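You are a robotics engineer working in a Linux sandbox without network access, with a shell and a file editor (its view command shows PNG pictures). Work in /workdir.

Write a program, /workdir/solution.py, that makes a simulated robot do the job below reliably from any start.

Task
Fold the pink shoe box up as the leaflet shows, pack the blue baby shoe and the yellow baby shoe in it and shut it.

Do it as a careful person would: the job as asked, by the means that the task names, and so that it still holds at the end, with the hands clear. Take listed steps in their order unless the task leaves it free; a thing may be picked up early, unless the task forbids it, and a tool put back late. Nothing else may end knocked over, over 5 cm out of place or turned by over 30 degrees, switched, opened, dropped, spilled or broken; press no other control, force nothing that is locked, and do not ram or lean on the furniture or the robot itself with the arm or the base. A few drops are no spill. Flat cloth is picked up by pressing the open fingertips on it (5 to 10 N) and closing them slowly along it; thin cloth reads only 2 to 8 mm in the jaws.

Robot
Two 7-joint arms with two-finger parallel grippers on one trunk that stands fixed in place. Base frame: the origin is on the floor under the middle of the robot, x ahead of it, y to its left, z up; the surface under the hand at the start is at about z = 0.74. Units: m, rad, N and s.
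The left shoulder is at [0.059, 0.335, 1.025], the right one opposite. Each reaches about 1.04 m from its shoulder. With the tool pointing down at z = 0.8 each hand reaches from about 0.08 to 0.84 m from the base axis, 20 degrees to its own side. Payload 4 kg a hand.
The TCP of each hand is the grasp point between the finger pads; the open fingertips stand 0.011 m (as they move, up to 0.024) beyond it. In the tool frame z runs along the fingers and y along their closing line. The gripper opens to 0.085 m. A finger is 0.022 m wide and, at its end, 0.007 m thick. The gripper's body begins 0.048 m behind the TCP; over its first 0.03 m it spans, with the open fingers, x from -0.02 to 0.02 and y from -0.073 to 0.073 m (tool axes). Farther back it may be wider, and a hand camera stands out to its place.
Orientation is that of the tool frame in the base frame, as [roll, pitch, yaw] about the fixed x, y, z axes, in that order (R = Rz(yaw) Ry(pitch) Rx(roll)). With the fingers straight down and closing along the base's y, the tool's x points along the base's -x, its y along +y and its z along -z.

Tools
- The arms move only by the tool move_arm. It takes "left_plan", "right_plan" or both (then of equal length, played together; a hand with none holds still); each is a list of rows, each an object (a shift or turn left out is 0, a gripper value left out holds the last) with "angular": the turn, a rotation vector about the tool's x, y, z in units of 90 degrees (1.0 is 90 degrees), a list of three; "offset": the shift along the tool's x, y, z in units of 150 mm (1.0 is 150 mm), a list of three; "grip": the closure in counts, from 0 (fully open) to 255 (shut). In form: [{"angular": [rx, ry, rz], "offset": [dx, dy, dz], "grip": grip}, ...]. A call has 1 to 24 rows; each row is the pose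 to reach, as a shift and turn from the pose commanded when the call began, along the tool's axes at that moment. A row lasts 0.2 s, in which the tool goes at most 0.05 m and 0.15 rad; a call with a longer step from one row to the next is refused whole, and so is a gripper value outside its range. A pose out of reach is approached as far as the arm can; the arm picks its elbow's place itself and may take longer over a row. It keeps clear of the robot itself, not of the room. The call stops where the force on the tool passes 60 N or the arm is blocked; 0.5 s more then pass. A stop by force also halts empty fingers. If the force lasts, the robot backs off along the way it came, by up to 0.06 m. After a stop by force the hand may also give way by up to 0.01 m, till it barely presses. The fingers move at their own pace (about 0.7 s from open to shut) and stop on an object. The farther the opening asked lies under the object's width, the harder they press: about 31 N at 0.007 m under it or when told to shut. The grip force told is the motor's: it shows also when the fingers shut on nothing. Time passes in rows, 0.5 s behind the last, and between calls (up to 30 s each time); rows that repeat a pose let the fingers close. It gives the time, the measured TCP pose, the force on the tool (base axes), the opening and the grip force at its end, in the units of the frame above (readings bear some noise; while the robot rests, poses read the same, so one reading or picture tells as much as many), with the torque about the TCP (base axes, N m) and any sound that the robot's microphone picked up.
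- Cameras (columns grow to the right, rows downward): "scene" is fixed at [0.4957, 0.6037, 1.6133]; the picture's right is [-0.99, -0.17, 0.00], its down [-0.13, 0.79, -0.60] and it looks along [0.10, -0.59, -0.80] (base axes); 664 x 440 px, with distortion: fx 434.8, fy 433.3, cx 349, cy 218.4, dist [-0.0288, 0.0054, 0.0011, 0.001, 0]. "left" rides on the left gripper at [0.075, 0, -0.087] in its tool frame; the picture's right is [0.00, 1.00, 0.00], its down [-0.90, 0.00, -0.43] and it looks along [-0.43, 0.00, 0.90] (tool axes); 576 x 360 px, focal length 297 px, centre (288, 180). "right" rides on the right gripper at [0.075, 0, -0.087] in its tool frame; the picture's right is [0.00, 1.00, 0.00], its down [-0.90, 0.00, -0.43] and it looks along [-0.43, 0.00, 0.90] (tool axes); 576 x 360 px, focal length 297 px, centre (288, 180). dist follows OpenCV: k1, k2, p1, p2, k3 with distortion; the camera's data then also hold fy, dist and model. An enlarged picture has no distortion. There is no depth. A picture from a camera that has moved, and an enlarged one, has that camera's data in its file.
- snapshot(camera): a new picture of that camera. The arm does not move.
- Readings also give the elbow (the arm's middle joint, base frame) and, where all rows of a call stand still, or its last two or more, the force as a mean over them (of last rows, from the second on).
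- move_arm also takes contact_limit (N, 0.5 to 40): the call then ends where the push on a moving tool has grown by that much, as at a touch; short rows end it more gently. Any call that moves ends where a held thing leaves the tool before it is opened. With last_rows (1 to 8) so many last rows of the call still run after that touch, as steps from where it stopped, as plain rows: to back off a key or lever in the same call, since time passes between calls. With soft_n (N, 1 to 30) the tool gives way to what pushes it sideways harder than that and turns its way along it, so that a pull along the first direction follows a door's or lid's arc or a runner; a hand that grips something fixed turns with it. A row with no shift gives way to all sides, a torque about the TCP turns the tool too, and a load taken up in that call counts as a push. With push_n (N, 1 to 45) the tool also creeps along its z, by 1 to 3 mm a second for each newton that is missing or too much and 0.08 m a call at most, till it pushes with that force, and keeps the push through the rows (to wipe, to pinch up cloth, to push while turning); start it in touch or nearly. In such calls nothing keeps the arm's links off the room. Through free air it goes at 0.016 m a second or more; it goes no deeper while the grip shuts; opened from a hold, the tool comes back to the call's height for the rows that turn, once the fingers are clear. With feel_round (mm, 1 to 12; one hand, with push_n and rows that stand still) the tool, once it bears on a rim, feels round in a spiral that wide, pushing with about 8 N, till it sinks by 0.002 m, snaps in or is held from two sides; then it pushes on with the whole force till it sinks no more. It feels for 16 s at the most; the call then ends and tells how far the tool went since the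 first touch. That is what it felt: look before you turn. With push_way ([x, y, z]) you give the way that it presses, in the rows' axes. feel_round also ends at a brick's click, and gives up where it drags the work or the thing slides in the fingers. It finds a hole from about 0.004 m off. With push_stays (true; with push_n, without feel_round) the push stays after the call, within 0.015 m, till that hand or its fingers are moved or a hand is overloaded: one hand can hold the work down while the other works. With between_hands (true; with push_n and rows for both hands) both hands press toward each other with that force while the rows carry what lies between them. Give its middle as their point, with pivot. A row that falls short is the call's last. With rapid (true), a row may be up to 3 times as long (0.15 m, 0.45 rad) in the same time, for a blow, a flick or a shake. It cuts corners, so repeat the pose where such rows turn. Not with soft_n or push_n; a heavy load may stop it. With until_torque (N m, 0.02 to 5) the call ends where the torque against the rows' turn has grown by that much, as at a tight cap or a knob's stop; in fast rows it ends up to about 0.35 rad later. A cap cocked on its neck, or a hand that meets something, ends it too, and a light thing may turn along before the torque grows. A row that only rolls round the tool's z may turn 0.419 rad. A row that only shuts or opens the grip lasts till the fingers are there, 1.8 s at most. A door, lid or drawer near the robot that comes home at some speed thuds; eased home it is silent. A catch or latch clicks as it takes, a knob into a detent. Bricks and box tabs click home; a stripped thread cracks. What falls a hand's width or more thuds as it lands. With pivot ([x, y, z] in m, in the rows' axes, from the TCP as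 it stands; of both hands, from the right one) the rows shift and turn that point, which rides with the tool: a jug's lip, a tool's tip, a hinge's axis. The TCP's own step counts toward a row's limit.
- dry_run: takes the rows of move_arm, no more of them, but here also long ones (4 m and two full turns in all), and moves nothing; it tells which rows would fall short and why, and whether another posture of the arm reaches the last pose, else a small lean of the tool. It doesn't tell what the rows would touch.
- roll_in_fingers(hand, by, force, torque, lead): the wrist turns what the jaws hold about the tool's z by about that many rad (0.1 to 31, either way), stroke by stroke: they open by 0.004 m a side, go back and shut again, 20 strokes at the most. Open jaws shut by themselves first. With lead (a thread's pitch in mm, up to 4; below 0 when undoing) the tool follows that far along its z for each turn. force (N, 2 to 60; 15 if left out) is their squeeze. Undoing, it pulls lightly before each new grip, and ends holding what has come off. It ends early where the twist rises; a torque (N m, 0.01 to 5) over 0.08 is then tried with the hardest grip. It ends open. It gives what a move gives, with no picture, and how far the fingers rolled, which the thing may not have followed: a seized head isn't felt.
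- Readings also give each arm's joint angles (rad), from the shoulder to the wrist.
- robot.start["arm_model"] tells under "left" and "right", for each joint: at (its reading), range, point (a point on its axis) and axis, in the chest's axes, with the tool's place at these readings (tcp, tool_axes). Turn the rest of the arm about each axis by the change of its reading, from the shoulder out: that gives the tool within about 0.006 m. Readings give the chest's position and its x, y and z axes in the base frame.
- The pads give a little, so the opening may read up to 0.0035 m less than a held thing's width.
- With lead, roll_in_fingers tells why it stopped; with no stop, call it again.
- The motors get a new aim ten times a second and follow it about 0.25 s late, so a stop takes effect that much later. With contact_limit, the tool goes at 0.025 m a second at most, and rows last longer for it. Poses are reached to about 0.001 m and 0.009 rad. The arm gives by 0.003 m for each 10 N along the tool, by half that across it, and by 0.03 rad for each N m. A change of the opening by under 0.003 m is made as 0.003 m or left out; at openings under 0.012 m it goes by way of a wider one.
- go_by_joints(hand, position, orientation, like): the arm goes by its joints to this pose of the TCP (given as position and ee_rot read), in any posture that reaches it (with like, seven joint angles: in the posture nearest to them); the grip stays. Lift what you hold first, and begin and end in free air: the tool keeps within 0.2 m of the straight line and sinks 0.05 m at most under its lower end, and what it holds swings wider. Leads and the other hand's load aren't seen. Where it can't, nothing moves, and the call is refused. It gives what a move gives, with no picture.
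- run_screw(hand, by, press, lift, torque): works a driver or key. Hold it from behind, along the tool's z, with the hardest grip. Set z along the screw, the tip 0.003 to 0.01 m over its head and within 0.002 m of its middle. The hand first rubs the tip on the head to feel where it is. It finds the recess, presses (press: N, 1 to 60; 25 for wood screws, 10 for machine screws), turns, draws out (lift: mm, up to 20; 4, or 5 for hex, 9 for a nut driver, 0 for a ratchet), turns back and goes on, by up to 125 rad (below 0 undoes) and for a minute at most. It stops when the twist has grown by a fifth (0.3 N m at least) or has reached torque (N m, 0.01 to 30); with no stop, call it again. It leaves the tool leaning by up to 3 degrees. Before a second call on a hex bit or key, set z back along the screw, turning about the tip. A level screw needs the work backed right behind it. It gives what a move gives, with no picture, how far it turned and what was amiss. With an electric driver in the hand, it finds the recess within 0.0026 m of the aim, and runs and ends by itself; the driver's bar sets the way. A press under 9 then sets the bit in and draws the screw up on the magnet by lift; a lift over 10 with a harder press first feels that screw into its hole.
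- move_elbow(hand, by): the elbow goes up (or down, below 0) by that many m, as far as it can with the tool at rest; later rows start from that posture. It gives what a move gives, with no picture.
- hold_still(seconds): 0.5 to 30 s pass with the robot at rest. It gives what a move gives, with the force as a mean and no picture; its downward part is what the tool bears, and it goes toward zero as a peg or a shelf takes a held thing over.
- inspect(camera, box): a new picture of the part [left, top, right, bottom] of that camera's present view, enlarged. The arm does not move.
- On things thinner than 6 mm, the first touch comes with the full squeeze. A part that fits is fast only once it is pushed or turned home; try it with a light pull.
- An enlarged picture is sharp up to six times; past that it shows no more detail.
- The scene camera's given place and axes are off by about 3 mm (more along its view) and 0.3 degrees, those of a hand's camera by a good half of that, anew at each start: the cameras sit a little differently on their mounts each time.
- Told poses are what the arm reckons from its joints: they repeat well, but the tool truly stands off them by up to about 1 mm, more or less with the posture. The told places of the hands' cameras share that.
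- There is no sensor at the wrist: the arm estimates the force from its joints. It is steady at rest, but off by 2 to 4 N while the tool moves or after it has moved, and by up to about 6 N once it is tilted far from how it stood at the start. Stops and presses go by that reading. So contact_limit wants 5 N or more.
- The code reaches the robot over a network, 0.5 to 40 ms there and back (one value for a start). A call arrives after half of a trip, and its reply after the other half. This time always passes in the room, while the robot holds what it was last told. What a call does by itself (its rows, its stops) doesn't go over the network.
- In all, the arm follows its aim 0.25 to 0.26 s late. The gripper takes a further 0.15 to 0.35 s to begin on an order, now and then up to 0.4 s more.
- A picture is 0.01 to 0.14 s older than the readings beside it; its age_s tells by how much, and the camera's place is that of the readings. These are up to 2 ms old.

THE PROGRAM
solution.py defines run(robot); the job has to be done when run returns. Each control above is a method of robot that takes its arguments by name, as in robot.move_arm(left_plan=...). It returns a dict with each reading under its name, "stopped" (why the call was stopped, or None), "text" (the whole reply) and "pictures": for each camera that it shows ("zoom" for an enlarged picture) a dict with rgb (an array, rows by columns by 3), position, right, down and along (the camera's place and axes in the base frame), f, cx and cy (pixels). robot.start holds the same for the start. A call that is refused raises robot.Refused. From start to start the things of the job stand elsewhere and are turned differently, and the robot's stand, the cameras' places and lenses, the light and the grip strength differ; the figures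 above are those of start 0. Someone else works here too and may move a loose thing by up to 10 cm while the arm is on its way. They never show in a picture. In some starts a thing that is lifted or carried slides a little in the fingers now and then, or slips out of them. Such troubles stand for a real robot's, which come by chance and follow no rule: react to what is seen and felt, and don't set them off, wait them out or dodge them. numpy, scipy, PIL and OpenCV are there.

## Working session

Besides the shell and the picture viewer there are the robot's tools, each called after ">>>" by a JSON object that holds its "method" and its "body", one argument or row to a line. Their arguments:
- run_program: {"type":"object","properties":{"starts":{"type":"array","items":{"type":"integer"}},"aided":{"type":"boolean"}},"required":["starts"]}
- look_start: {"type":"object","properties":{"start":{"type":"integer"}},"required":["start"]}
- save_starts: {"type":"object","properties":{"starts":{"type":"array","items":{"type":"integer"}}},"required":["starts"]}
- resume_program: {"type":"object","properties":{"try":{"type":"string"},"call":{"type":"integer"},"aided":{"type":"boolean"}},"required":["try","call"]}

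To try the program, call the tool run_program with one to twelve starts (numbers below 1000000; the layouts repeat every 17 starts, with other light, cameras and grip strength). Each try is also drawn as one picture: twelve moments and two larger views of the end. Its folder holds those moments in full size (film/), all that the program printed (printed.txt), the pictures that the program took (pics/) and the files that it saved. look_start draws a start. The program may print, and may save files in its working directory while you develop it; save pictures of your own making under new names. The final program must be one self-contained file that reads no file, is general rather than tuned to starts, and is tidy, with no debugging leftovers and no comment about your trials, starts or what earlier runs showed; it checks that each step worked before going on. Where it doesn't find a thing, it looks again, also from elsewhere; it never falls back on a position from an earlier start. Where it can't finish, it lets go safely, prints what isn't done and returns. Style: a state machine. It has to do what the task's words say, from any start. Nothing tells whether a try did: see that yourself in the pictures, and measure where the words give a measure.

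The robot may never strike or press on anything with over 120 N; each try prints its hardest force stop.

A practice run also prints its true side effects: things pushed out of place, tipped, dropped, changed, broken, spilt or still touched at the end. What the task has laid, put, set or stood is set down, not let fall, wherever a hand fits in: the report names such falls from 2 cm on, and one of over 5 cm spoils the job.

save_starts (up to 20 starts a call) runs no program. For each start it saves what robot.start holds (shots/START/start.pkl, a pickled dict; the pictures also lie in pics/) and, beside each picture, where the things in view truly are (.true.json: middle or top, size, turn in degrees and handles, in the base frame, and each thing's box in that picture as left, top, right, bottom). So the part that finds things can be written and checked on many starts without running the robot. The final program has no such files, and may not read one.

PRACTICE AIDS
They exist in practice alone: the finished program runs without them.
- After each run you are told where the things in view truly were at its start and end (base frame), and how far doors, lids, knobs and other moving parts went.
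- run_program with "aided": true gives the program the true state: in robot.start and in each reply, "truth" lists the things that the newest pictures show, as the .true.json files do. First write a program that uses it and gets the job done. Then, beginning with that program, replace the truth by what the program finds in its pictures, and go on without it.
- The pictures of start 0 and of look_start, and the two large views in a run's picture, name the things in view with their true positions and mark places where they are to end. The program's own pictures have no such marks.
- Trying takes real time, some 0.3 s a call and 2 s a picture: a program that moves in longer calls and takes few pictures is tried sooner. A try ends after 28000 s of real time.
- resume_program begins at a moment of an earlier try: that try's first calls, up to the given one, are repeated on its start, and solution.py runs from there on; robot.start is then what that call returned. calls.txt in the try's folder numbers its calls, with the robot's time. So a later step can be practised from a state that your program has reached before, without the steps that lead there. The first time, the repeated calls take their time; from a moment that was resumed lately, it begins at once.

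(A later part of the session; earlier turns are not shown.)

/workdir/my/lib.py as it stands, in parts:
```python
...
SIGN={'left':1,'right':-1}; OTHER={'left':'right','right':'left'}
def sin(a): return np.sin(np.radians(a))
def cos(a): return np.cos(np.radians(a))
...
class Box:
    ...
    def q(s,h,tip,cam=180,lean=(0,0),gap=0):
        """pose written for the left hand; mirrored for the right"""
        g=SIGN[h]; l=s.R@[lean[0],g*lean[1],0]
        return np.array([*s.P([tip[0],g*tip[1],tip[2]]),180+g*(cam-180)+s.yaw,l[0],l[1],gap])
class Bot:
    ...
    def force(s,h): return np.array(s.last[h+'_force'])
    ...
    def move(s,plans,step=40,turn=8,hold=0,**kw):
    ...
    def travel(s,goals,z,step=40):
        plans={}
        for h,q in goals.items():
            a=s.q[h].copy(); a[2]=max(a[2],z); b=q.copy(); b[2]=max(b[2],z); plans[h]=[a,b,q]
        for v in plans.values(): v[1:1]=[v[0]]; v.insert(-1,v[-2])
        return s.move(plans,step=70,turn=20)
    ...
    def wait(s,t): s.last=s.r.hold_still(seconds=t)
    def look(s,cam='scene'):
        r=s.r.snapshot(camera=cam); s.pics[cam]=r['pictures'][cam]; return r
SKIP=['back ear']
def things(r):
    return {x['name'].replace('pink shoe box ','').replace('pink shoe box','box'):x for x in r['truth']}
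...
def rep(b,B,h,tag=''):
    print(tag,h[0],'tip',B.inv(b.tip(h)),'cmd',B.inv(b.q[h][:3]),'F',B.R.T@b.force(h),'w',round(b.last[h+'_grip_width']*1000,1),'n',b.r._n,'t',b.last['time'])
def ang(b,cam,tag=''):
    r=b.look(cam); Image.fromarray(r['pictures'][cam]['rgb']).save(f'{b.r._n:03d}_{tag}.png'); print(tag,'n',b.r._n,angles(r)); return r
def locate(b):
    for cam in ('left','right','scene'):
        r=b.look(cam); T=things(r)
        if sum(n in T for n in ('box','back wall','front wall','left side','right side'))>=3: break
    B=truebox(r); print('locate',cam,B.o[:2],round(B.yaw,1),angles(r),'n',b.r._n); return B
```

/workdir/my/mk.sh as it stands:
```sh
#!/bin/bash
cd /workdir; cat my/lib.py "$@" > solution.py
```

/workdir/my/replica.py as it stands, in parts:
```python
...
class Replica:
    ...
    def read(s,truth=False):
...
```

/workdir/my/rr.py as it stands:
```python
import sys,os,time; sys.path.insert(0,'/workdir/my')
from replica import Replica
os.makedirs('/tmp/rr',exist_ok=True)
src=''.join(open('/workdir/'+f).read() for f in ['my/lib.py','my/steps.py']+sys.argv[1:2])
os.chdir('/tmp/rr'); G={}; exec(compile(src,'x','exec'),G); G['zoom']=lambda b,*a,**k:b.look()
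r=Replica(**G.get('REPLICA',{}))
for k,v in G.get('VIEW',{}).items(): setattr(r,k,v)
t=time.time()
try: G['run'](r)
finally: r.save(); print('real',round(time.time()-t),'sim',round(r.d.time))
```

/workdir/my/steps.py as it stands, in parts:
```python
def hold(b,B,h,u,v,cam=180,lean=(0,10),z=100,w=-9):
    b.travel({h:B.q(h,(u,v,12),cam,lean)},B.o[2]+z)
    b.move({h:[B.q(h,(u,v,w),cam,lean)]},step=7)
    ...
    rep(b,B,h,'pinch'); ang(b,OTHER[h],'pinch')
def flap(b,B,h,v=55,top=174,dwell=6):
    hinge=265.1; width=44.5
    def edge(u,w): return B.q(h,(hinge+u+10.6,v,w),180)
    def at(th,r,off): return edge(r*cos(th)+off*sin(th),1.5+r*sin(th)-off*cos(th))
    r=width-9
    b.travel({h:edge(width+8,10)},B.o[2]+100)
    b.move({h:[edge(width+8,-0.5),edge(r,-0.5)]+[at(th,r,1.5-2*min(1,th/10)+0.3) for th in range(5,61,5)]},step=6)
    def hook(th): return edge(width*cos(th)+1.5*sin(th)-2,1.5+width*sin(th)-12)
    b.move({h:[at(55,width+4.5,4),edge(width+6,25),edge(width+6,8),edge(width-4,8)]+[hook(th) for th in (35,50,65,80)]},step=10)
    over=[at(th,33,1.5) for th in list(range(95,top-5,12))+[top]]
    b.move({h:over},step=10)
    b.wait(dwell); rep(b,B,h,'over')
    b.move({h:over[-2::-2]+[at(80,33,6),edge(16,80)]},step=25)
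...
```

View /workdir/my/t.png

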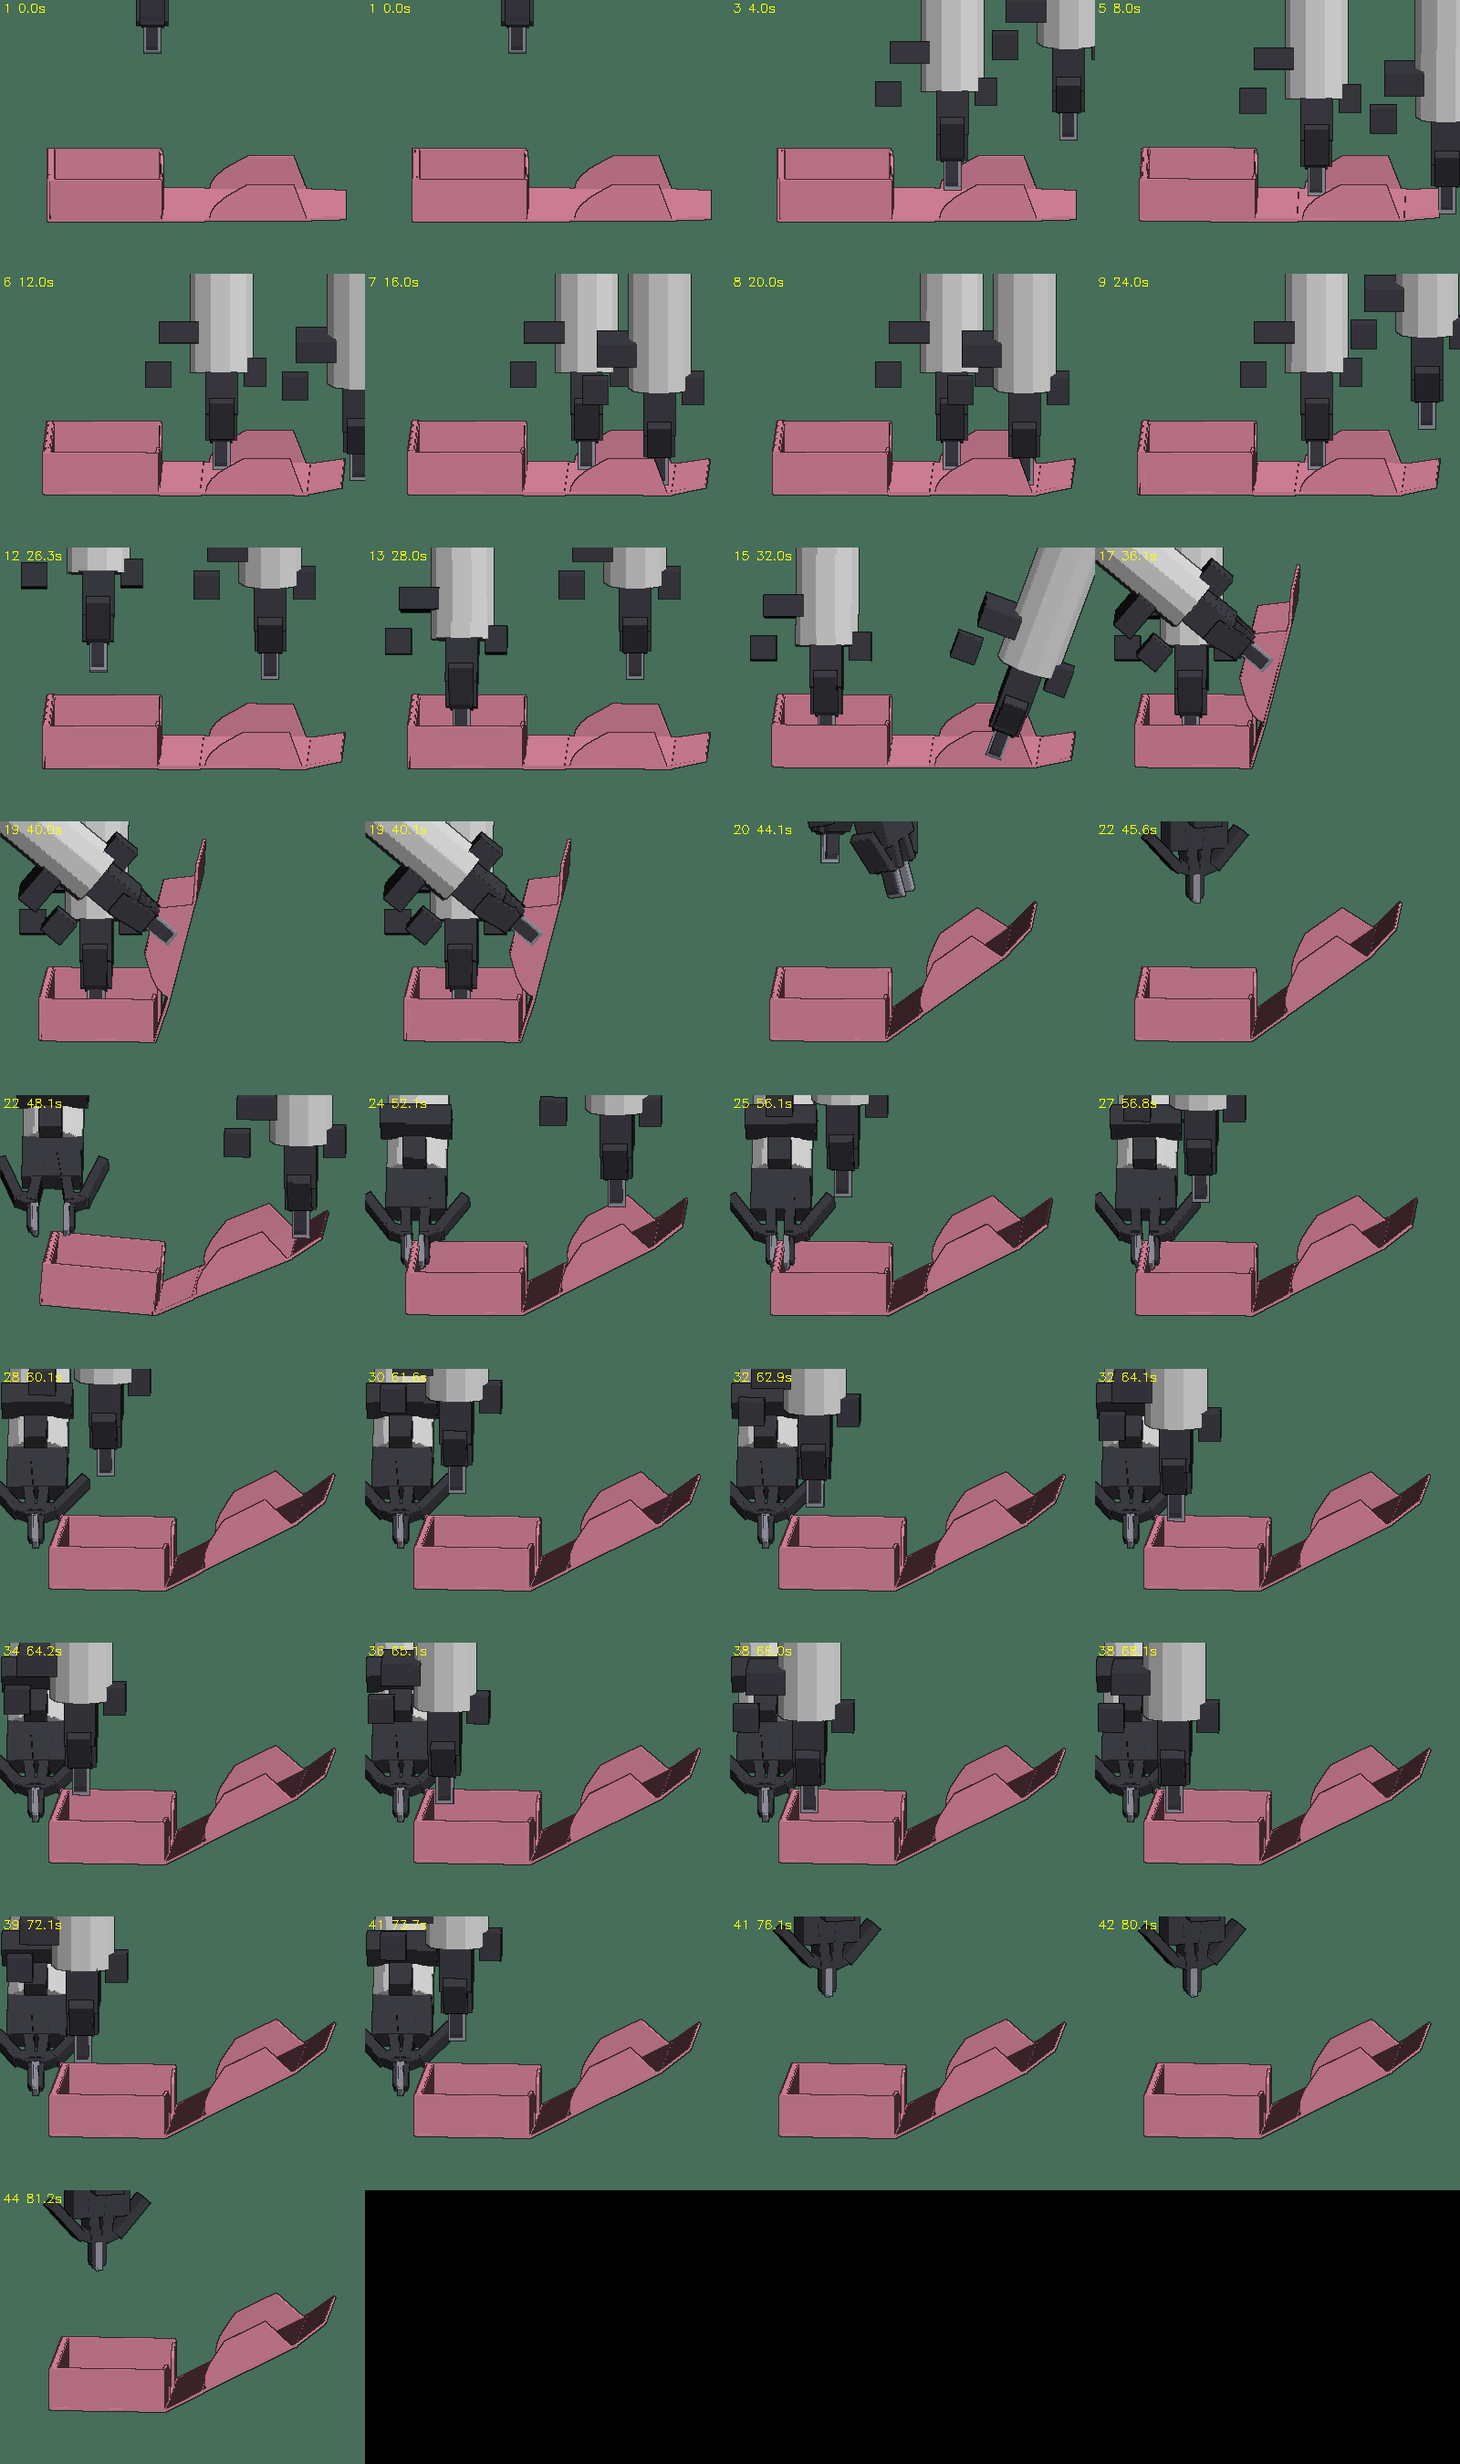

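```bash
cd /workdir && python3 - <<'E'
s=open('my/steps.py').read()
s=s[:s.index('def flap(')]
s+='''def flap(b,B,h,v=40,top=174,dwell=6):
    hinge=265.1; width=44.5
    o=OTHER[h]; held=b.q[o].copy(); brace=held.copy(); brace[:3]+=B.R@[6,0,0]
    def edge(u,w): return B.q(h,(hinge+u+10.6,v,w),180)
    def at(th,r,off): return edge(r*cos(th)+off*sin(th),1.5+r*sin(th)-off*cos(th))
    r=width-9
    b.travel({h:edge(width+8,10)},B.o[2]+100)
    b.move({h:[edge(width+8,-0.5),edge(width,-0.5),edge(r,-0.5)]+[at(th,r,1.5-2*min(1,th/10)+0.3) for th in range(5,61,5)],o:[held,held,brace]},step=6)
    def hook(th): return edge(width*cos(th)+1.5*sin(th)-2,1.5+width*sin(th)-12)
    b.move({h:[at(55,width+4.5,4),edge(width+6,25),edge(width+6,8),edge(width-4,8)]+[hook(th) for th in (35,50,65,80)],o:[held]},step=10)
    over=[at(th,33,1.5) for th in list(range(95,top-5,12))+[top]]
    b.move({h:over},step=10)
    b.wait(dwell); rep(b,B,h,'over')
    b.move({h:over[-2::-2]+[at(80,33,6),edge(16,80)]},step=25)
def lidpt(a,psi,s,n=0):
    # point s along the lid from its hinge and n toward its inner side; a: back wall angle, psi: lid direction
    return np.array([74.1+53*cos(a)+s*cos(psi)-n*sin(psi),1.5+53*sin(a)+s*sin(psi)+n*cos(psi)])
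def lift_lid(b,B,h,top=52):
    def at(a,gap,back=0):
        p=lidpt(a,a,82+back*sin(12),20+back*cos(12))
        return B.q(h,(p[0],90,p[1]),180,(12-a,0),gap)
    b.travel({h:at(0,36,40)},B.o[2]+100)
    b.move({h:[at(0,36)]+[at(0,0)]*5},step=15); rep(b,B,h,'wing')
    b.move({h:[at(a,0) for a in np.linspace(0,top,8)]},step=25,hold=6); rep(b,B,h,'raised')
    b.move({h:[at(a,0) for a in np.linspace(top,28,4)]+[at(28,36)]*4+[at(28,36,50)]},step=25)
def raise_back(b,B,h,a0,v=45):
    def face(p): return B.q(h,(p[0]+10.6,v,p[1]),180)
    def corner(a,d,pre=2): return face(lidpt(a,a,138,-1.5)+[-pre,-d])
    b.travel({h:corner(a0,25,-14)},B.o[2]+170)
    way=[corner(a,25) for a in np.linspace(a0,91,8)]
    b.move({h:way},step=20); b.wait(4); rep(b,B,h,'raised'); ang(b,OTHER[h],'raised')
    b.move({h:way[-2:2:-1]+[corner(48,10,-10)]},step=40)
def close_lid(b,B,h,a0,v=20,s=75):
    o=OTHER[h]
    def stop(back): return B.q(o,(-75.6-10.5-back,15,33),180,(-8,15),80)
    def face(p,lean=0): return B.q(h,(p[0]+10.6*cos(lean),v,p[1]-10.6*sin(lean)),180,(lean,8))
    def corner(a,d,pre=2): return face(lidpt(a,a,138,-1.5)+[-pre,-d])
    def push(psi,s,lean): return face(lidpt(90,psi,s,-1.5),lean)
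    b.travel({o:stop(10),h:corner(a0,10,-14)},B.o[2]+220)
    b.move({o:[stop(0)],h:[corner(a0,10,-8)]},step=10)
    b.move({h:[corner(a,d) for a,d in zip(np.linspace(a0,89,6),np.linspace(10,30,6))]+[push(p,r,l) for p,r,l in ((95,105,4),(105,100,12),(115,95,20),(125,90,25),(135,85,25))]},step=15)
    rep(b,B,h,'half'); rep(b,B,o,'half'); ang(b,o,'half')
    for p in (150,160,170,176,182):
        b.move({h:[push(p,85+(p-135)*0.1,25)]},step=6); rep(b,B,h,f'lid{p}'); ang(b,o,f'lid{p}')
    b.wait(5)
    b.move({h:[push(170,88,25),push(150,88,25)]},step=6); ang(b,o,'free')
'''
open('my/steps.py','w').write(s)
E
cat > my/e7.py <<'E'
REPLICA=dict(o=(390,-20),yaw=0,sets={'side':88,'ear':88,'front wall':90,'wall top':90,'inner wall':90,'wing':95})
VIEW=dict(views=[(270,12)],centre=(100,0,90),scale=0.85)
def run(robot):
    b=Bot(robot); B=locate(b); SKIP.clear(); SKIP.extend(['front ear'])
    if B.o[1]>0:
        h='left'
        b.travel({h:B.q(h,(-66,20,75),270)},860)
        for w in (54,50,46):
            b.move({h:[B.q(h,(-66,20,w),270)]},step=5,hold=1); rep(b,B,h,'press'); click='click' in b.last['text']; ang(b,h,'press')
            if click: break
        b.travel({k:B.q(k,(100,160,150),250) for k in SIGN},860); B=locate(b)
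    h='left' if B.o[1]>0 else 'right'; o=OTHER[h]
    b.travel({h:B.q(h,(300,55,100),180),o:B.q(o,(145,25,100),180,(-12,12))},840)
    hold(b,B,o,145,25,180,(-12,12))
    flap(b,B,h)
    b.travel({h:B.q(h,(212,100,120),180),o:B.q(o,(-10,30,100),180,(0,8))},840); B=locate(b)
    SKIP.extend(['side','ear','wall top','inner wall','front wall'])
    hold(b,B,o,-10,30,180,(0,8))
    lift_lid(b,B,h); r=ang(b,h,'lifted')
    raise_back(b,B,h,25)
    b.travel({k:B.q(k,(0,160,200),250) for k in SIGN},940); B=locate(b)
    close_lid(b,B,h,50)
    SKIP.clear()
    b.travel({k:B.q(k,(0,160,200),250) for k in SIGN},940); b.wait(5); B=locate(b)
E
python3 my/rr.py my/e7.py 2>&1 | cut -c1-250
```

```text
   [click]
locate left [390. -20.] 0.0 front_wall=90 inner_wall=90 Lfront_ear=88 Llid_wing=95 Lside=88 Rfront_ear=88 Rlid_wing=95 Rside=88 wall_top=90 | box [0.39, -0.02, 0.742] -90.0 tilt 0 n 1
     . 8 NEAR left outerm/right cam:15
     . 9 NEAR left outerm/right cam:15
over r tip [243.8 -40.    8.8] cmd [243.  -40.    6.4] F [ 1.1 -0.1  5.3] w 0 n 9 t 22.5
     . 10 NEAR left outerm/right cam:18
locate left [386.2 -16.7] -1.4 front_wall=90 inner_wall=90 Lback_ear=88 Llid_wing=95 Lside=90 lid_flap=99 Rback_ear=88 Rlid_wing=95 Rside=90 wall_top=90 | box [0.386, -0.017, 0.741] -91.4 tilt 0 n 12
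wing r tip [209.2 -90.1  21.4] cmd [209.1 -90.   21.5] F [ 0.1 -0.1  0.1] w 2.6 n 16 t 32.9
     . 17 Rpadp>right lid wing:38 Rpadm>right lid wing:35
raised r tip [142.  -90.2 119.3] cmd [141.5 -90.  120.2] F [ 0.6 -0.3 -1.8] w 2.6 n 17 t 37.6
     . 18 Rpadm>right lid wing:36
lifted n 19 back_wall=22 Llid_wing=95 lid_flap=99 Rlid_wing=95 | box [0.386, -0.017, 0.741] -91.4 tilt 0
     . 21 Lbase>lid flap:4
     . 22 Lbase>lid flap:3
raised r tip [ 82.9 -45.6 167.3] cmd [ 80.9 -45.  167.5] F [ 2.6 -0.8 -0.5] w 0 n 22 t 50.1
raised n 23 back_wall=87 Llid_wing=95 lid=5 lid_flap=102 Rlid_wing=95 | box [0.384, -0.016, 0.741] -92.3 tilt 0
     . 24 Lbase>lid flap:1
locate left [384.1 -16.3] -2.3 back_wall=46 Llid_wing=95 lid_flap=99 Rlid_wing=95 | box [0.384, -0.016, 0.741] -92.3 tilt 0 n 26
half r tip [ 25.4 -20.3 112. ] cmd [ 24.7 -20.  111.2] F [ 1.  -0.3  1.8] w 0 n 29 t 62.0
half l tip [-86.4  15.   33.1] cmd [-86.1  15.   33. ] F [-0.4 -0.   0.3] w 80.0 n 29 t 62.0
half n 30 back_wall=90 Llid_wing=95 lid=43 lid_flap=99 Rlid_wing=95 | box [0.383, -0.018, 0.741] -93.4 tilt 0
     . 31 Lpod>lid flap:2
lid150 r tip [ 10.8 -20.   95.1] cmd [  9.5 -20.   94.6] F [ 1.6 -0.1  1.3] w 0 n 31 t 63.3
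lid150 n 32 back_wall=91 Llid_wing=95 lid=58 lid_flap=99 Rlid_wing=95 | box [0.383, -0.018, 0.741] -93.7 tilt 0
lid160 r tip [  3.4 -20.2  82.3] cmd [  2.  -20.   81.4] F [ 1.8 -0.3  2.1] w 0 n 33 t 64.4
lid160 n 34 back_wall=91 Llid_wing=95 lid=69 lid_flap=99 Rlid_wing=95 | box [0.383, -0.018, 0.741] -93.6 tilt 0
lid170 r tip [  3.  -23.3  79.6] cmd [ -3.2 -20.   66.9] F [ 8.  -4.3 29.3] w 0 n 35 t 65.5
lid170 n 36 back_wall=91 Llid_wing=95 lid=71 lid_flap=99 Rlid_wing=95 | box [0.383, -0.022, 0.741] -93.4 tilt 0
lid176 r tip [  3.8 -25.7  78.8] cmd [ -5.1 -20.   57.7] F [11.4 -7.3 48.7] w 0 n 37 t 66.4
lid176 n 38 back_wall=91 Llid_wing=95 lid=71 lid_flap=99 Rlid_wing=95 | box [0.383, -0.025, 0.741] -93.0 tilt 0
     . 39 Rpadp>lid:46 Rpadm>lid:37
lid182 r tip [  4.8 -29.2  78.1] cmd [ -6.  -20.   48.4] F [ 13.9 -11.8  68.5] w 0 n 39 t 67.3
lid182 n 40 back_wall=91 Llid_wing=95 lid=71 lid_flap=99 Rlid_wing=95 | box [0.383, -0.03, 0.741] -92.2 tilt 0
     . 41 Rpadp>lid:46 Rpadm>lid:37
     . 42 Rpadp>lid:40
free n 43 back_wall=89 Llid_wing=95 lid=61 lid_flap=99 Rlid_wing=95 | box [0.381, -0.04, 0.741] -93.5 tilt 0
     . 44 NEAR left outerm/right cam:29
locate left [287.1 -23.7] -10.7 back_wall=53 front_wall=90 inner_wall=90 Lback_ear=88 Lfront_ear=90 Llid_wing=95 Lside=90 lid=43 lid_flap=99 Rback_ear=88 Rfront_ear=90 Rlid_wing=95 Rside=90 wall_top=90 | box [0.287, -0.024, 0.741] -100.7 tilt 0 n 46
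real 10 sim 83
```

View /workdir/my/t.png

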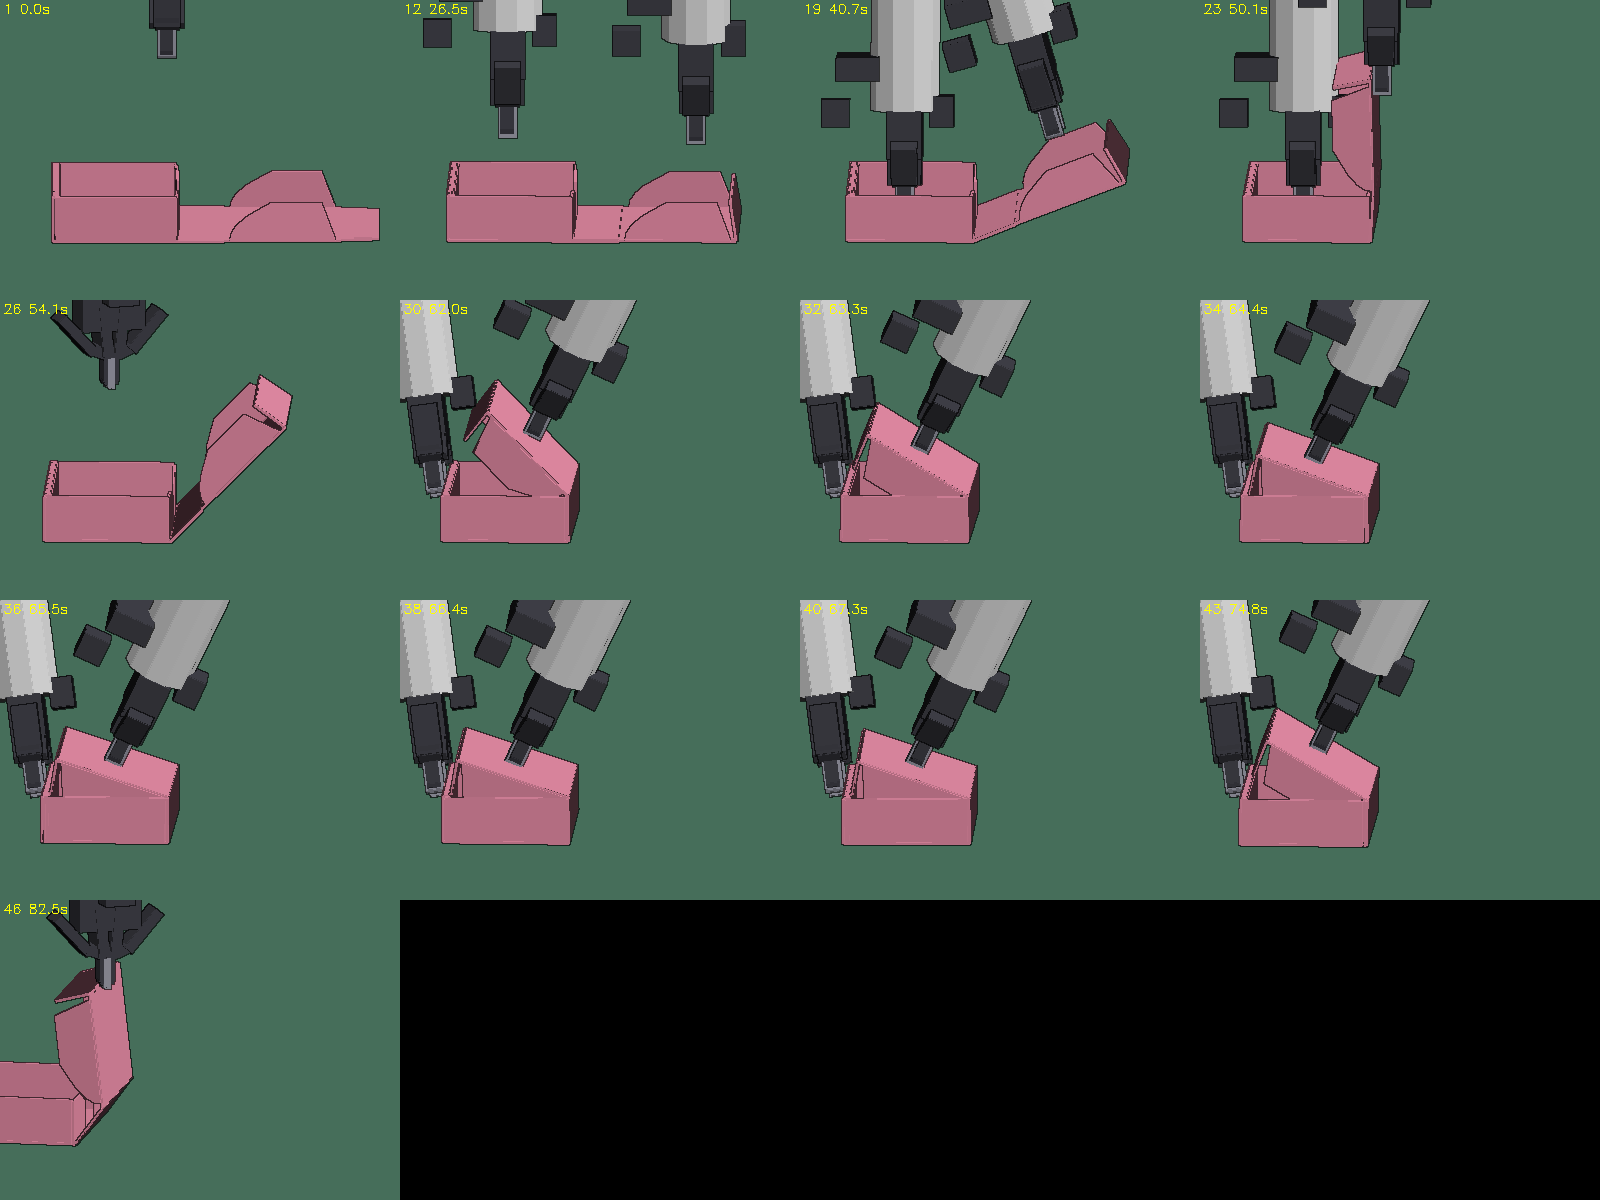

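```bash
cd /workdir && python3 - <<'E'
s=open('my/steps.py').read()
s=s.replace("(-75.6-10.5-back,15,33),180,(-8,15),80)","(-75.6-10.3-back,12,32),180,(-15,13),80)")
s=s.replace("def push(psi,s,lean): return face(lidpt(90,psi,s,-1.5),lean)","def push(psi,s,lean,a=90): return face(lidpt(a,psi,s,-1.5),lean)")
s=s[:s.index("    for p in (150,160,170,176,182):")]+'''    for p,a in ((148,87),(158,83),(166,83),(174,86),(180,89),(183,90)):
        b.move({h:[push(p,85,25,a)]},step=6); rep(b,B,h,f'lid{p}'); ang(b,o,f'lid{p}')
        if b.force(h)[2]>20: break
    b.wait(5)
    b.move({h:[push(174,85,25,88)]},step=4); ang(b,o,'free')
    b.move({h:[push(165,85,25,85),push(140,85,25,70)]},step=6); ang(b,o,'free')
'''
open('my/steps.py','w').write(s)
s=open('my/e7.py').read()
s=s.replace("o:B.q(o,(145,25,100),180,(-12,12))","o:B.q(o,(137,30,100),180,(-15,15))").replace("hold(b,B,o,145,25,180,(-12,12))","hold(b,B,o,137,30,180,(-15,15),w=-7)")
s=s.replace("o:B.q(o,(-10,30,100),180,(0,8))","o:B.q(o,(-30,30,100),180,(-6,8))").replace("hold(b,B,o,-10,30,180,(0,8))","hold(b,B,o,-30,30,180,(-6,8))")
s=s.replace("""    b.travel({k:B.q(k,(0,160,200),250) for k in SIGN},940); b.wait(5)""","""    b.travel({k:B.q(k,(0,190,230),250) for k in SIGN},970); b.wait(5)""")
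open('my/e7.py','w').write(s)
E
python3 my/rr.py my/e7.py 2>&1 | cut -c1-200
```

```text
   [click]
locate left [390. -20.] 0.0 front_wall=90 inner_wall=90 Lfront_ear=88 Llid_wing=95 Lside=88 Rfront_ear=88 Rlid_wing=95 Rside=88 wall_top=90 | box [0.39, -0.02, 0.742] -90.0 tilt 0 n 1
     . 8 NEAR left outerm/right cam:24
     . 9 NEAR left outerm/right cam:24
over r tip [243.  -40.    6.4] cmd [243.  -40.    6.4] F [-0.  0. -0.] w 0 n 9 t 22.5
     . 10 NEAR left outerm/right cam:26
locate left [384.6 -13. ] -2.9 front_wall=90 inner_wall=90 Lback_ear=88 Llid_wing=95 Lside=90 Rback_ear=88 Rlid_wing=95 Rside=90 wall_top=90 | box [0.385, -0.013, 0.742] -92.9 tilt 0 n 12
wing r tip [209.2 -90.   21.4] cmd [209.1 -90.   21.5] F [ 0.1 -0.1  0. ] w 2.6 n 16 t 32.9
     . 17 Rpadp>right lid wing:43
raised r tip [141.9 -90.1 119.3] cmd [141.5 -90.  120.2] F [ 0.6 -0.2 -1.9] w 2.6 n 17 t 37.6
lifted n 19 back_wall=22 Llid_wing=95 Rlid_wing=95 | box [0.384, -0.013, 0.741] -92.8 tilt 0
raised r tip [ 80.9 -45.  167.5] cmd [ 80.9 -45.  167.5] F [ 0. -0. -0.] w 0 n 22 t 50.1
raised n 23 back_wall=20 Llid_wing=95 Rlid_wing=95 | box [0.384, -0.013, 0.741] -92.8 tilt 0
locate left [384.4 -13. ] -2.8 back_wall=20 Llid_wing=95 Rlid_wing=95 | box [0.384, -0.013, 0.741] -92.8 tilt 0 n 26
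half r tip [ 24.7 -20.  111.2] cmd [ 24.7 -20.  111.2] F [-0.  0.  0.] w 0 n 29 t 61.8
half l tip [-85.9  12.   32. ] cmd [-85.9  12.   32. ] F [-0.  0. -0.] w 80.0 n 29 t 61.8
half n 30 back_wall=20 Llid_wing=95 Rlid_wing=95 | box [0.385, -0.013, 0.741] -92.9 tilt 0
lid148 r tip [ 15.2 -20.   96.3] cmd [ 15.2 -20.   96.3] F [-0.  0.  0.] w 0 n 31 t 62.9
lid148 n 32 back_wall=20 Llid_wing=95 Rlid_wing=95 | box [0.385, -0.013, 0.741] -92.9 tilt 0
lid158 r tip [ 11.9 -20.   82.9] cmd [ 11.9 -20.   82.9] F [-0.  0.  0.] w 0 n 33 t 64.0
lid158 n 34 back_wall=20 Llid_wing=95 Rlid_wing=95 | box [0.385, -0.013, 0.741] -92.9 tilt 0
lid166 r tip [  8.1 -20.   71.6] cmd [  8.1 -20.   71.6] F [-0.  0.  0.] w 0 n 35 t 64.9
lid166 n 36 back_wall=20 Llid_wing=95 Rlid_wing=95 | box [0.385, -0.013, 0.741] -93.0 tilt 0
lid174 r tip [  3.  -20.   60.3] cmd [  3.  -20.   60.3] F [-0.  0.  0.] w 0 n 37 t 66.0
lid174 n 38 back_wall=20 Llid_wing=95 Rlid_wing=95 | box [0.385, -0.013, 0.741] -93.0 tilt 0
lid180 r tip [ -0.4 -20.   51.5] cmd [ -0.4 -20.   51.5] F [-0.  0.  0.] w 0 n 39 t 66.9
lid180 n 40 back_wall=20 Llid_wing=95 Rlid_wing=95 | box [0.385, -0.013, 0.741] -93.0 tilt 0
lid183 r tip [ -1.3 -20.   47.1] cmd [ -1.3 -20.   47.1] F [-0.  0.  0.] w 0 n 41 t 67.6
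lid183 n 42 back_wall=20 Llid_wing=95 Rlid_wing=95 | box [0.385, -0.013, 0.741] -93.0 tilt 0
free n 45 back_wall=20 Llid_wing=95 Rlid_wing=95 | box [0.385, -0.013, 0.741] -93.0 tilt 0
free n 47 back_wall=20 Llid_wing=95 Rlid_wing=95 | box [0.385, -0.013, 0.741] -93.0 tilt 0
locate left [385.4 -13. ] -3.0 back_wall=20 front_wall=90 inner_wall=90 Lback_ear=88 Lfront_ear=90 Llid_wing=95 Lside=90 Rback_ear=88 Rfront_ear=90 Rlid_wing=95 Rside=90 wall_top=90 | box [0.385, -0.0
real 7 sim 84
```

```bash
cd /workdir && python3 - <<'E'
s=open('my/steps.py').read()
a=s.index('def flap('); z=s.index('def lidpt')
s=s[:a]+'''def flap(b,B,h,top=174,dwell=6):
    hinge=265.1; width=44.5; v=30
    o=OTHER[h]; hold(b,B,o,139,-15,180,(-15,8),w=-7)
    held=b.q[o].copy(); brace=held.copy(); brace[:3]+=B.R@[6,0,0]
    def edge(u,w): return B.q(h,(hinge+u+10.6,v,w),180)
    def at(th,r,off): return edge(r*cos(th)+off*sin(th),1.5+r*sin(th)-off*cos(th))
    r=width-9
    b.travel({h:edge(width+8,10)},B.o[2]+100)
    b.move({h:[edge(width+8,-0.5),edge(width,-0.5),edge(r,-0.5)]+[at(th,r,1.5-2*min(1,th/10)+0.3) for th in range(5,61,5)],o:[held,held,brace]},step=6)
    def hook(th): return edge(width*cos(th)+1.5*sin(th)-2,1.5+width*sin(th)-12)
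    off=[at(55,width+4.5,4),edge(width+6,25)]; v=55
    aside=[B.q(o,(139,-15,12),180,(-15,8)),B.q(o,(139,38,12),180,(-12,14)),B.q(o,(139,38,-5),180,(-12,14))]
    b.move({h:off+[edge(width+6,8)]*3+[edge(width-4,8)]+[hook(th) for th in (35,50,65,80)],o:[held,held]+aside},step=10)
    over=[at(th,33,1.5) for th in list(range(95,top-5,12))+[top]]
    b.move({h:over},step=10)
    b.wait(dwell); rep(b,B,h,'over')
    b.move({h:over[-2::-2]+[at(80,33,6),edge(16,80)]},step=25)
'''+s[z:]
open('my/steps.py','w').write(s)
s=open('my/e7.py').read()
s=s.replace("    hold(b,B,o,137,30,180,(-15,15),w=-7)\n","")
open('my/e7.py','w').write(s)
E
python3 my/rr.py my/e7.py 2>&1 | cut -c1-200; my/mk.sh my/steps.py my/e7.py
```

```text
   [click]
locate left [390. -20.] 0.0 front_wall=90 inner_wall=90 Lfront_ear=88 Llid_wing=95 Lside=88 Rfront_ear=88 Rlid_wing=95 Rside=88 wall_top=90 | box [0.39, -0.02, 0.742] -90.0 tilt 0 n 1
over r tip [243.9 -55.1   8.8] cmd [243.  -55.    6.4] F [ 1.1 -0.1  5.5] w 0 n 10 t 25.0
locate left [385.6 -17.3] -1.1 front_wall=90 inner_wall=90 Lback_ear=88 Llid_wing=95 Lside=90 lid_flap=99 Rback_ear=88 Rlid_wing=95 Rside=90 wall_top=90 | box [0.386, -0.017, 0.741] -91.1 tilt 0 n 13
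wing r tip [209.2 -90.1  21.4] cmd [209.1 -90.   21.5] F [ 0.1 -0.1  0. ] w 2.6 n 17 t 35.4
     . 18 Rpadp>right lid wing:42 Rpadm>right lid wing:35
raised r tip [142.  -90.2 119.4] cmd [141.5 -90.  120.2] F [ 0.6 -0.2 -1.7] w 2.6 n 18 t 40.1
     . 19 Rpadp>right lid wing:35 Rpadm>right lid wing:38
lifted n 20 back_wall=22 Llid_wing=95 lid_flap=99 Rlid_wing=95 | box [0.385, -0.017, 0.741] -91.1 tilt 0
raised r tip [ 81.6 -45.1 167.5] cmd [ 80.9 -45.  167.5] F [ 1.  -0.1  0. ] w 0 n 23 t 52.6
raised n 24 back_wall=87 Llid_wing=95 lid=5 lid_flap=99 Rlid_wing=95 | box [0.383, -0.018, 0.741] -92.1 tilt 0
locate left [383.1 -17.7] -2.1 back_wall=46 Llid_wing=95 lid_flap=99 Rlid_wing=95 | box [0.383, -0.018, 0.741] -92.1 tilt 0 n 27
half r tip [ 25.5 -20.1 111.9] cmd [ 24.7 -20.  111.2] F [ 1.1 -0.2  1.7] w 0 n 30 t 64.5
half l tip [-85.9  12.   32. ] cmd [-85.9  12.   32. ] F [-0.1  0.  -0. ] w 80.0 n 30 t 64.5
half n 31 back_wall=90 Llid_wing=95 lid=43 lid_flap=99 Rlid_wing=95 | box [0.383, -0.018, 0.741] -93.6 tilt 0
lid148 r tip [ 15.8 -20.3  97.1] cmd [ 15.2 -20.   96.3] F [ 0.8 -0.4  1.9] w 0 n 32 t 65.6
lid148 n 33 back_wall=90 Llid_wing=95 lid=56 lid_flap=99 Rlid_wing=95 | box [0.383, -0.019, 0.741] -93.6 tilt 0
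lid158 r tip [ 12.2 -20.9  84.1] cmd [ 11.9 -20.   82.9] F [ 0.3 -1.1  2.9] w 0 n 34 t 66.7
lid158 n 35 back_wall=90 Llid_wing=95 lid=66 lid_flap=99 Rlid_wing=95 | box [0.384, -0.02, 0.741] -93.4 tilt 0
lid166 r tip [  8.6 -20.9  72.8] cmd [  8.1 -20.   71.6] F [ 0.8 -1.2  2.7] w 0 n 36 t 67.6
lid166 n 37 back_wall=90 Llid_wing=95 lid=77 lid_flap=99 Rlid_wing=95 | box [0.384, -0.021, 0.741] -93.3 tilt 0
lid174 r tip [  4.3 -20.2  61.4] cmd [  3.  -20.   60.3] F [ 1.6 -0.2  2.7] w 0 n 38 t 68.7
lid174 n 39 back_wall=91 Llid_wing=95 lid=89 lid_flap=99 Rlid_wing=95 | box [0.382, -0.02, 0.741] -93.8 tilt 0
lid180 r tip [  2.7 -21.6  56.8] cmd [ -0.4 -20.   51.5] F [ 3.9 -2.  12.3] w 0 n 40 t 69.6
lid180 n 41 back_wall=91 Llid_wing=95 lid=93 lid_flap=100 Rlid_wing=95 | box [0.382, -0.022, 0.741] -93.8 tilt 0
lid183 r tip [  2.9 -23.9  56.5] cmd [ -1.3 -20.   47.1] F [ 5.4 -5.  21.6] w 0 n 42 t 70.3
lid183 n 43 back_wall=91 Llid_wing=95 lid=93 lid_flap=100 Rlid_wing=95 | box [0.383, -0.025, 0.741] -93.6 tilt 0
free n 46 back_wall=89 Llid_wing=95 lid=90 lid_flap=99 Rlid_wing=95 | box [0.385, -0.028, 0.741] -93.2 tilt 0
free n 48 back_wall=81 Llid_wing=95 lid=57 lid_flap=99 Rlid_wing=95 | box [0.386, -0.029, 0.741] -93.2 tilt 0
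locate left [382.7 -29.8] -3.7 back_wall=54 front_wall=90 inner_wall=90 Lback_ear=88 Lfront_ear=90 Llid_wing=95 Lside=90 lid=57 lid_flap=99 Rback_ear=88 Rfront_ear=90 Rlid_wing=95 Rside=90 wall_top=90
real 10 sim 87
```

>>> {"method": "resume_program", "body": {
  "try": "026_start0",
  "call": 103,
  "aided": true
}}

```text
start 0: the program crashed; ended at 267 s after 14 calls; force stops 0; side effects: none; picture: runs/027_start0/film.png
truly, at the start (base frame, m): pink shoe box middle [0.545, -0.054, 0.741], turned -51.0 degrees; blue baby shoe middle [0.525, 0.328, 0.755], turned 90.0 degrees; pink shoe box inside top [0.546, -0.053, 0.743], turned -51.0 degrees; yellow baby shoe middle [0.461, -0.306, 0.755], turned 69.0 degrees; pink shoe box left back ear middle [0.546, 0.105, 0.741], turned to 0.0 degrees (shut 90.0, open 0.0); pink shoe box left lid wing middle [0.631, 0.158, 0.741], turned to 0.0 degrees (shut 90.0, open 0.0); pink shoe box left side middle [0.468, 0.042, 0.741], turned to 0.0 degrees (shut 90.0, open 0.0); pink shoe box right front ear middle [0.544, -0.213, 0.741], turned to -0.0 degrees (shut 90.0, open 0.0); pink shoe box back wall middle [0.624, 0.009, 0.741], turned to -0.0 degrees (shut 90.0, open 0.0); pink shoe box lid middle [0.698, 0.069, 0.741], turned to 0.0 degrees (shut 90.0, open 0.0); pink shoe box inner wall middle [0.42, -0.154, 0.741], turned to 0.0 degrees (shut 90.0, open 0.0); pink shoe box wall top middle [0.443, -0.136, 0.741], turned to -0.0 degrees (shut 90.0, open 0.0); pink shoe box front wall middle [0.466, -0.117, 0.741], turned to -0.0 degrees (shut 90.0, open 0.0); pink shoe box left front ear middle [0.39, -0.02, 0.741], turned to -0.0 degrees (shut 90.0, open 0.0); pink shoe box right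 side middle [0.622, -0.15, 0.741], turned to 0.0 degrees (shut 90.0, open 0.0); pink shoe box lid flap middle [0.77, 0.125, 0.741], turned to 0.0 degrees (shut 90.0, open 0.0)
truly, at the end (base frame, m): pink shoe box middle [0.39, -0.021, 0.742], turned -91.0 degrees; blue baby shoe middle [0.525, 0.328, 0.755], turned 90.0 degrees; pink shoe box inside top [0.392, -0.021, 0.743], turned -91.0 degrees; yellow baby shoe middle [0.461, -0.306, 0.755], turned 69.0 degrees; pink shoe box wall top middle [0.319, -0.019, 0.794], turned to 94.4 degrees (shut 90.0, open 0.0); pink shoe box inner wall middle [0.323, -0.019, 0.768], turned to 84.8 degrees (shut 90.0, open 0.0); pink shoe box front wall middle [0.316, -0.019, 0.768], turned to 89.5 degrees (shut 90.0, open 0.0); pink shoe box left side middle [0.393, 0.076, 0.768], turned to 89.7 degrees (shut 90.0, open 0.0); pink shoe box right lid wing middle [0.588, -0.115, 0.762], turned to 95.8 degrees (shut 90.0, open 0.0); pink shoe box left back ear middle [0.466, 0.045, 0.768], turned to 83.0 degrees (shut 90.0, open 0.0); pink shoe box lid flap middle [0.651, -0.027, 0.763], turned to 101.8 degrees (shut 90.0, open 0.0); pink shoe box right side middle [0.388, -0.118, 0.768], turned to 89.7 degrees (shut 90.0, open 0.0); pink shoe box lid middle [0.587, -0.025, 0.741], turned to 0.0 degrees (shut 90.0, open 0.0); pink shoe box right back ear middle [0.463, -0.09, 0.768], turned to 83.8 degrees (shut 90.0, open 0.0); pink shoe box back wall middle [0.491, -0.023, 0.742], turned to -0.1 degrees (shut 90.0, open 0.0); pink shoe box left lid wing middle [0.592, 0.065, 0.762], turned to 94.9 degrees (shut 90.0, open 0.0)
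truly, parts that move: pink shoe box left back ear turns from 90 (shut) to 0 (open) degrees: 0 at the start, -27.9 to 145.4 on the way, 83 at the end; pink shoe box left lid wing turns from 90 (shut) to 0 (open) degrees: 0 at the start, 0 to 162.3 on the way, 94.9 at the end; pink shoe box left side turns from 90 (shut) to 0 (open) degrees: 0 at the start, 0 to 146.9 on the way, 89.7 at the end; pink shoe box right front ear turns from 90 (shut) to 0 (open) degrees: -0 at the start, -27.9 to 145.4 on the way, 89.6 at the end; pink shoe box back wall turns from 90 (shut) to 0 (open) degrees: -0 at the start, -0.1 to 0.2 on the way, -0.1 at the end; pink shoe box lid turns from 90 (shut) to 0 (open) degrees: 0 at the start, -0.2 to 0.4 on the way, 0 at the end; pink shoe box inner wall turns from 90 (shut) to 0 (open) degrees: 0 at the start, -0.3 to 109.6 on the way, 84.8 at the end; pink shoe box wall top turns from 90 (shut) to 0 (open) degrees: -0 at the start, -0.5 to 94.7 on the way, 94.4 at the end
locate left [390.7 -20.2] -0.8 inner_wall=85 Lfront_ear=90 Llid_wing=95 Lside=90 Rfront_ear=90 Rlid_wing=96 Rside=90 wall_top=94 | box [0.391, -0.02, 0.742] -91.0 tilt 0 n 3
over r tip [243.7 -55.5   7.2] cmd [243.  -55.    6.4] F [1.6 1.3 4.9] w 0.0 n 12 t 262.4
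Traceback (most recent call last):
  File "solution.py", line 269, in run
    b.travel({h:B.q(h,(212,100,120),180),o:B.q(o,(-30,30,100),180,(-6,8))},840); B=locate(b)
                                                                                   ~~~~~~^^^
  File "solution.py", line 129, in locate
    B=truebox(r); print('locate',cam,B.o[:2],round(B.yaw,1),angles(r),'n',b.r._n); return B
  File "solution.py", line 108, in truebox
    if 'lid' in T and abs(T['back wall']['now'])<1 and abs(T['lid']['now'])<1: ds.append((196.2,0,*(np.array(T['lid']['centre'][:2])*1000)))
                          ~^^^^^^^^^^^^^
KeyError: 'back wall'
```

```bash
cd /workdir && tail -4 runs/027_start0/calls.txt && python3 - <<'E'
s=open('my/lib.py').read()
s=s.replace("if 'lid' in T and abs(T['back wall']['now'])<1","if 'lid' in T and 'back wall' in T and abs(T['back wall']['now'])<1")
s=s.replace("""    for cam in ('left','right','scene'):
        r=b.look(cam); T=things(r)
        if sum(""","""    seen={}
    for cam in ('left','right','scene'):
        r=b.look(cam); seen.update({t['name']:t for t in r['truth']}); r=dict(truth=list(seen.values())); T=things(r)
        if 'box' in T and sum(""")
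open('my/lib.py','w').write(s)
s=open('my/e7.py').read()
a=s.index("    if B.o[1]>0:"); z=s.index("    h='left' if")
s2=s[:a]+s[z:]
a=s2.index("    b.travel({h:B.q(h,(300,55"); z=s2.index("    SKIP.extend(['side'")
s2=s2[:a]+s2[z:]
open('my/e8.py','w').write(s2)
E
cat my/e8.py; my/mk.sh my/steps.py my/e8.py
```

```text
114 262.4 s hold_still
115 264.5 s move_arm
116 266.6 s move_arm
117 266.6 s snapshot
REPLICA=dict(o=(390,-20),yaw=0,sets={'side':88,'ear':88,'front wall':90,'wall top':90,'inner wall':90,'wing':95})
VIEW=dict(views=[(270,12)],centre=(100,0,90),scale=0.85)
def run(robot):
    b=Bot(robot); B=locate(b); SKIP.clear(); SKIP.extend(['front ear'])
    h='left' if B.o[1]>0 else 'right'; o=OTHER[h]
    SKIP.extend(['side','ear','wall top','inner wall','front wall'])
    hold(b,B,o,-30,30,180,(-6,8))
    lift_lid(b,B,h); r=ang(b,h,'lifted')
    raise_back(b,B,h,25)
    b.travel({k:B.q(k,(0,160,200),250) for k in SIGN},940); B=locate(b)
    close_lid(b,B,h,50)
    SKIP.clear()
    b.travel({k:B.q(k,(0,190,230),250) for k in SIGN},970); b.wait(5); B=locate(b)
```

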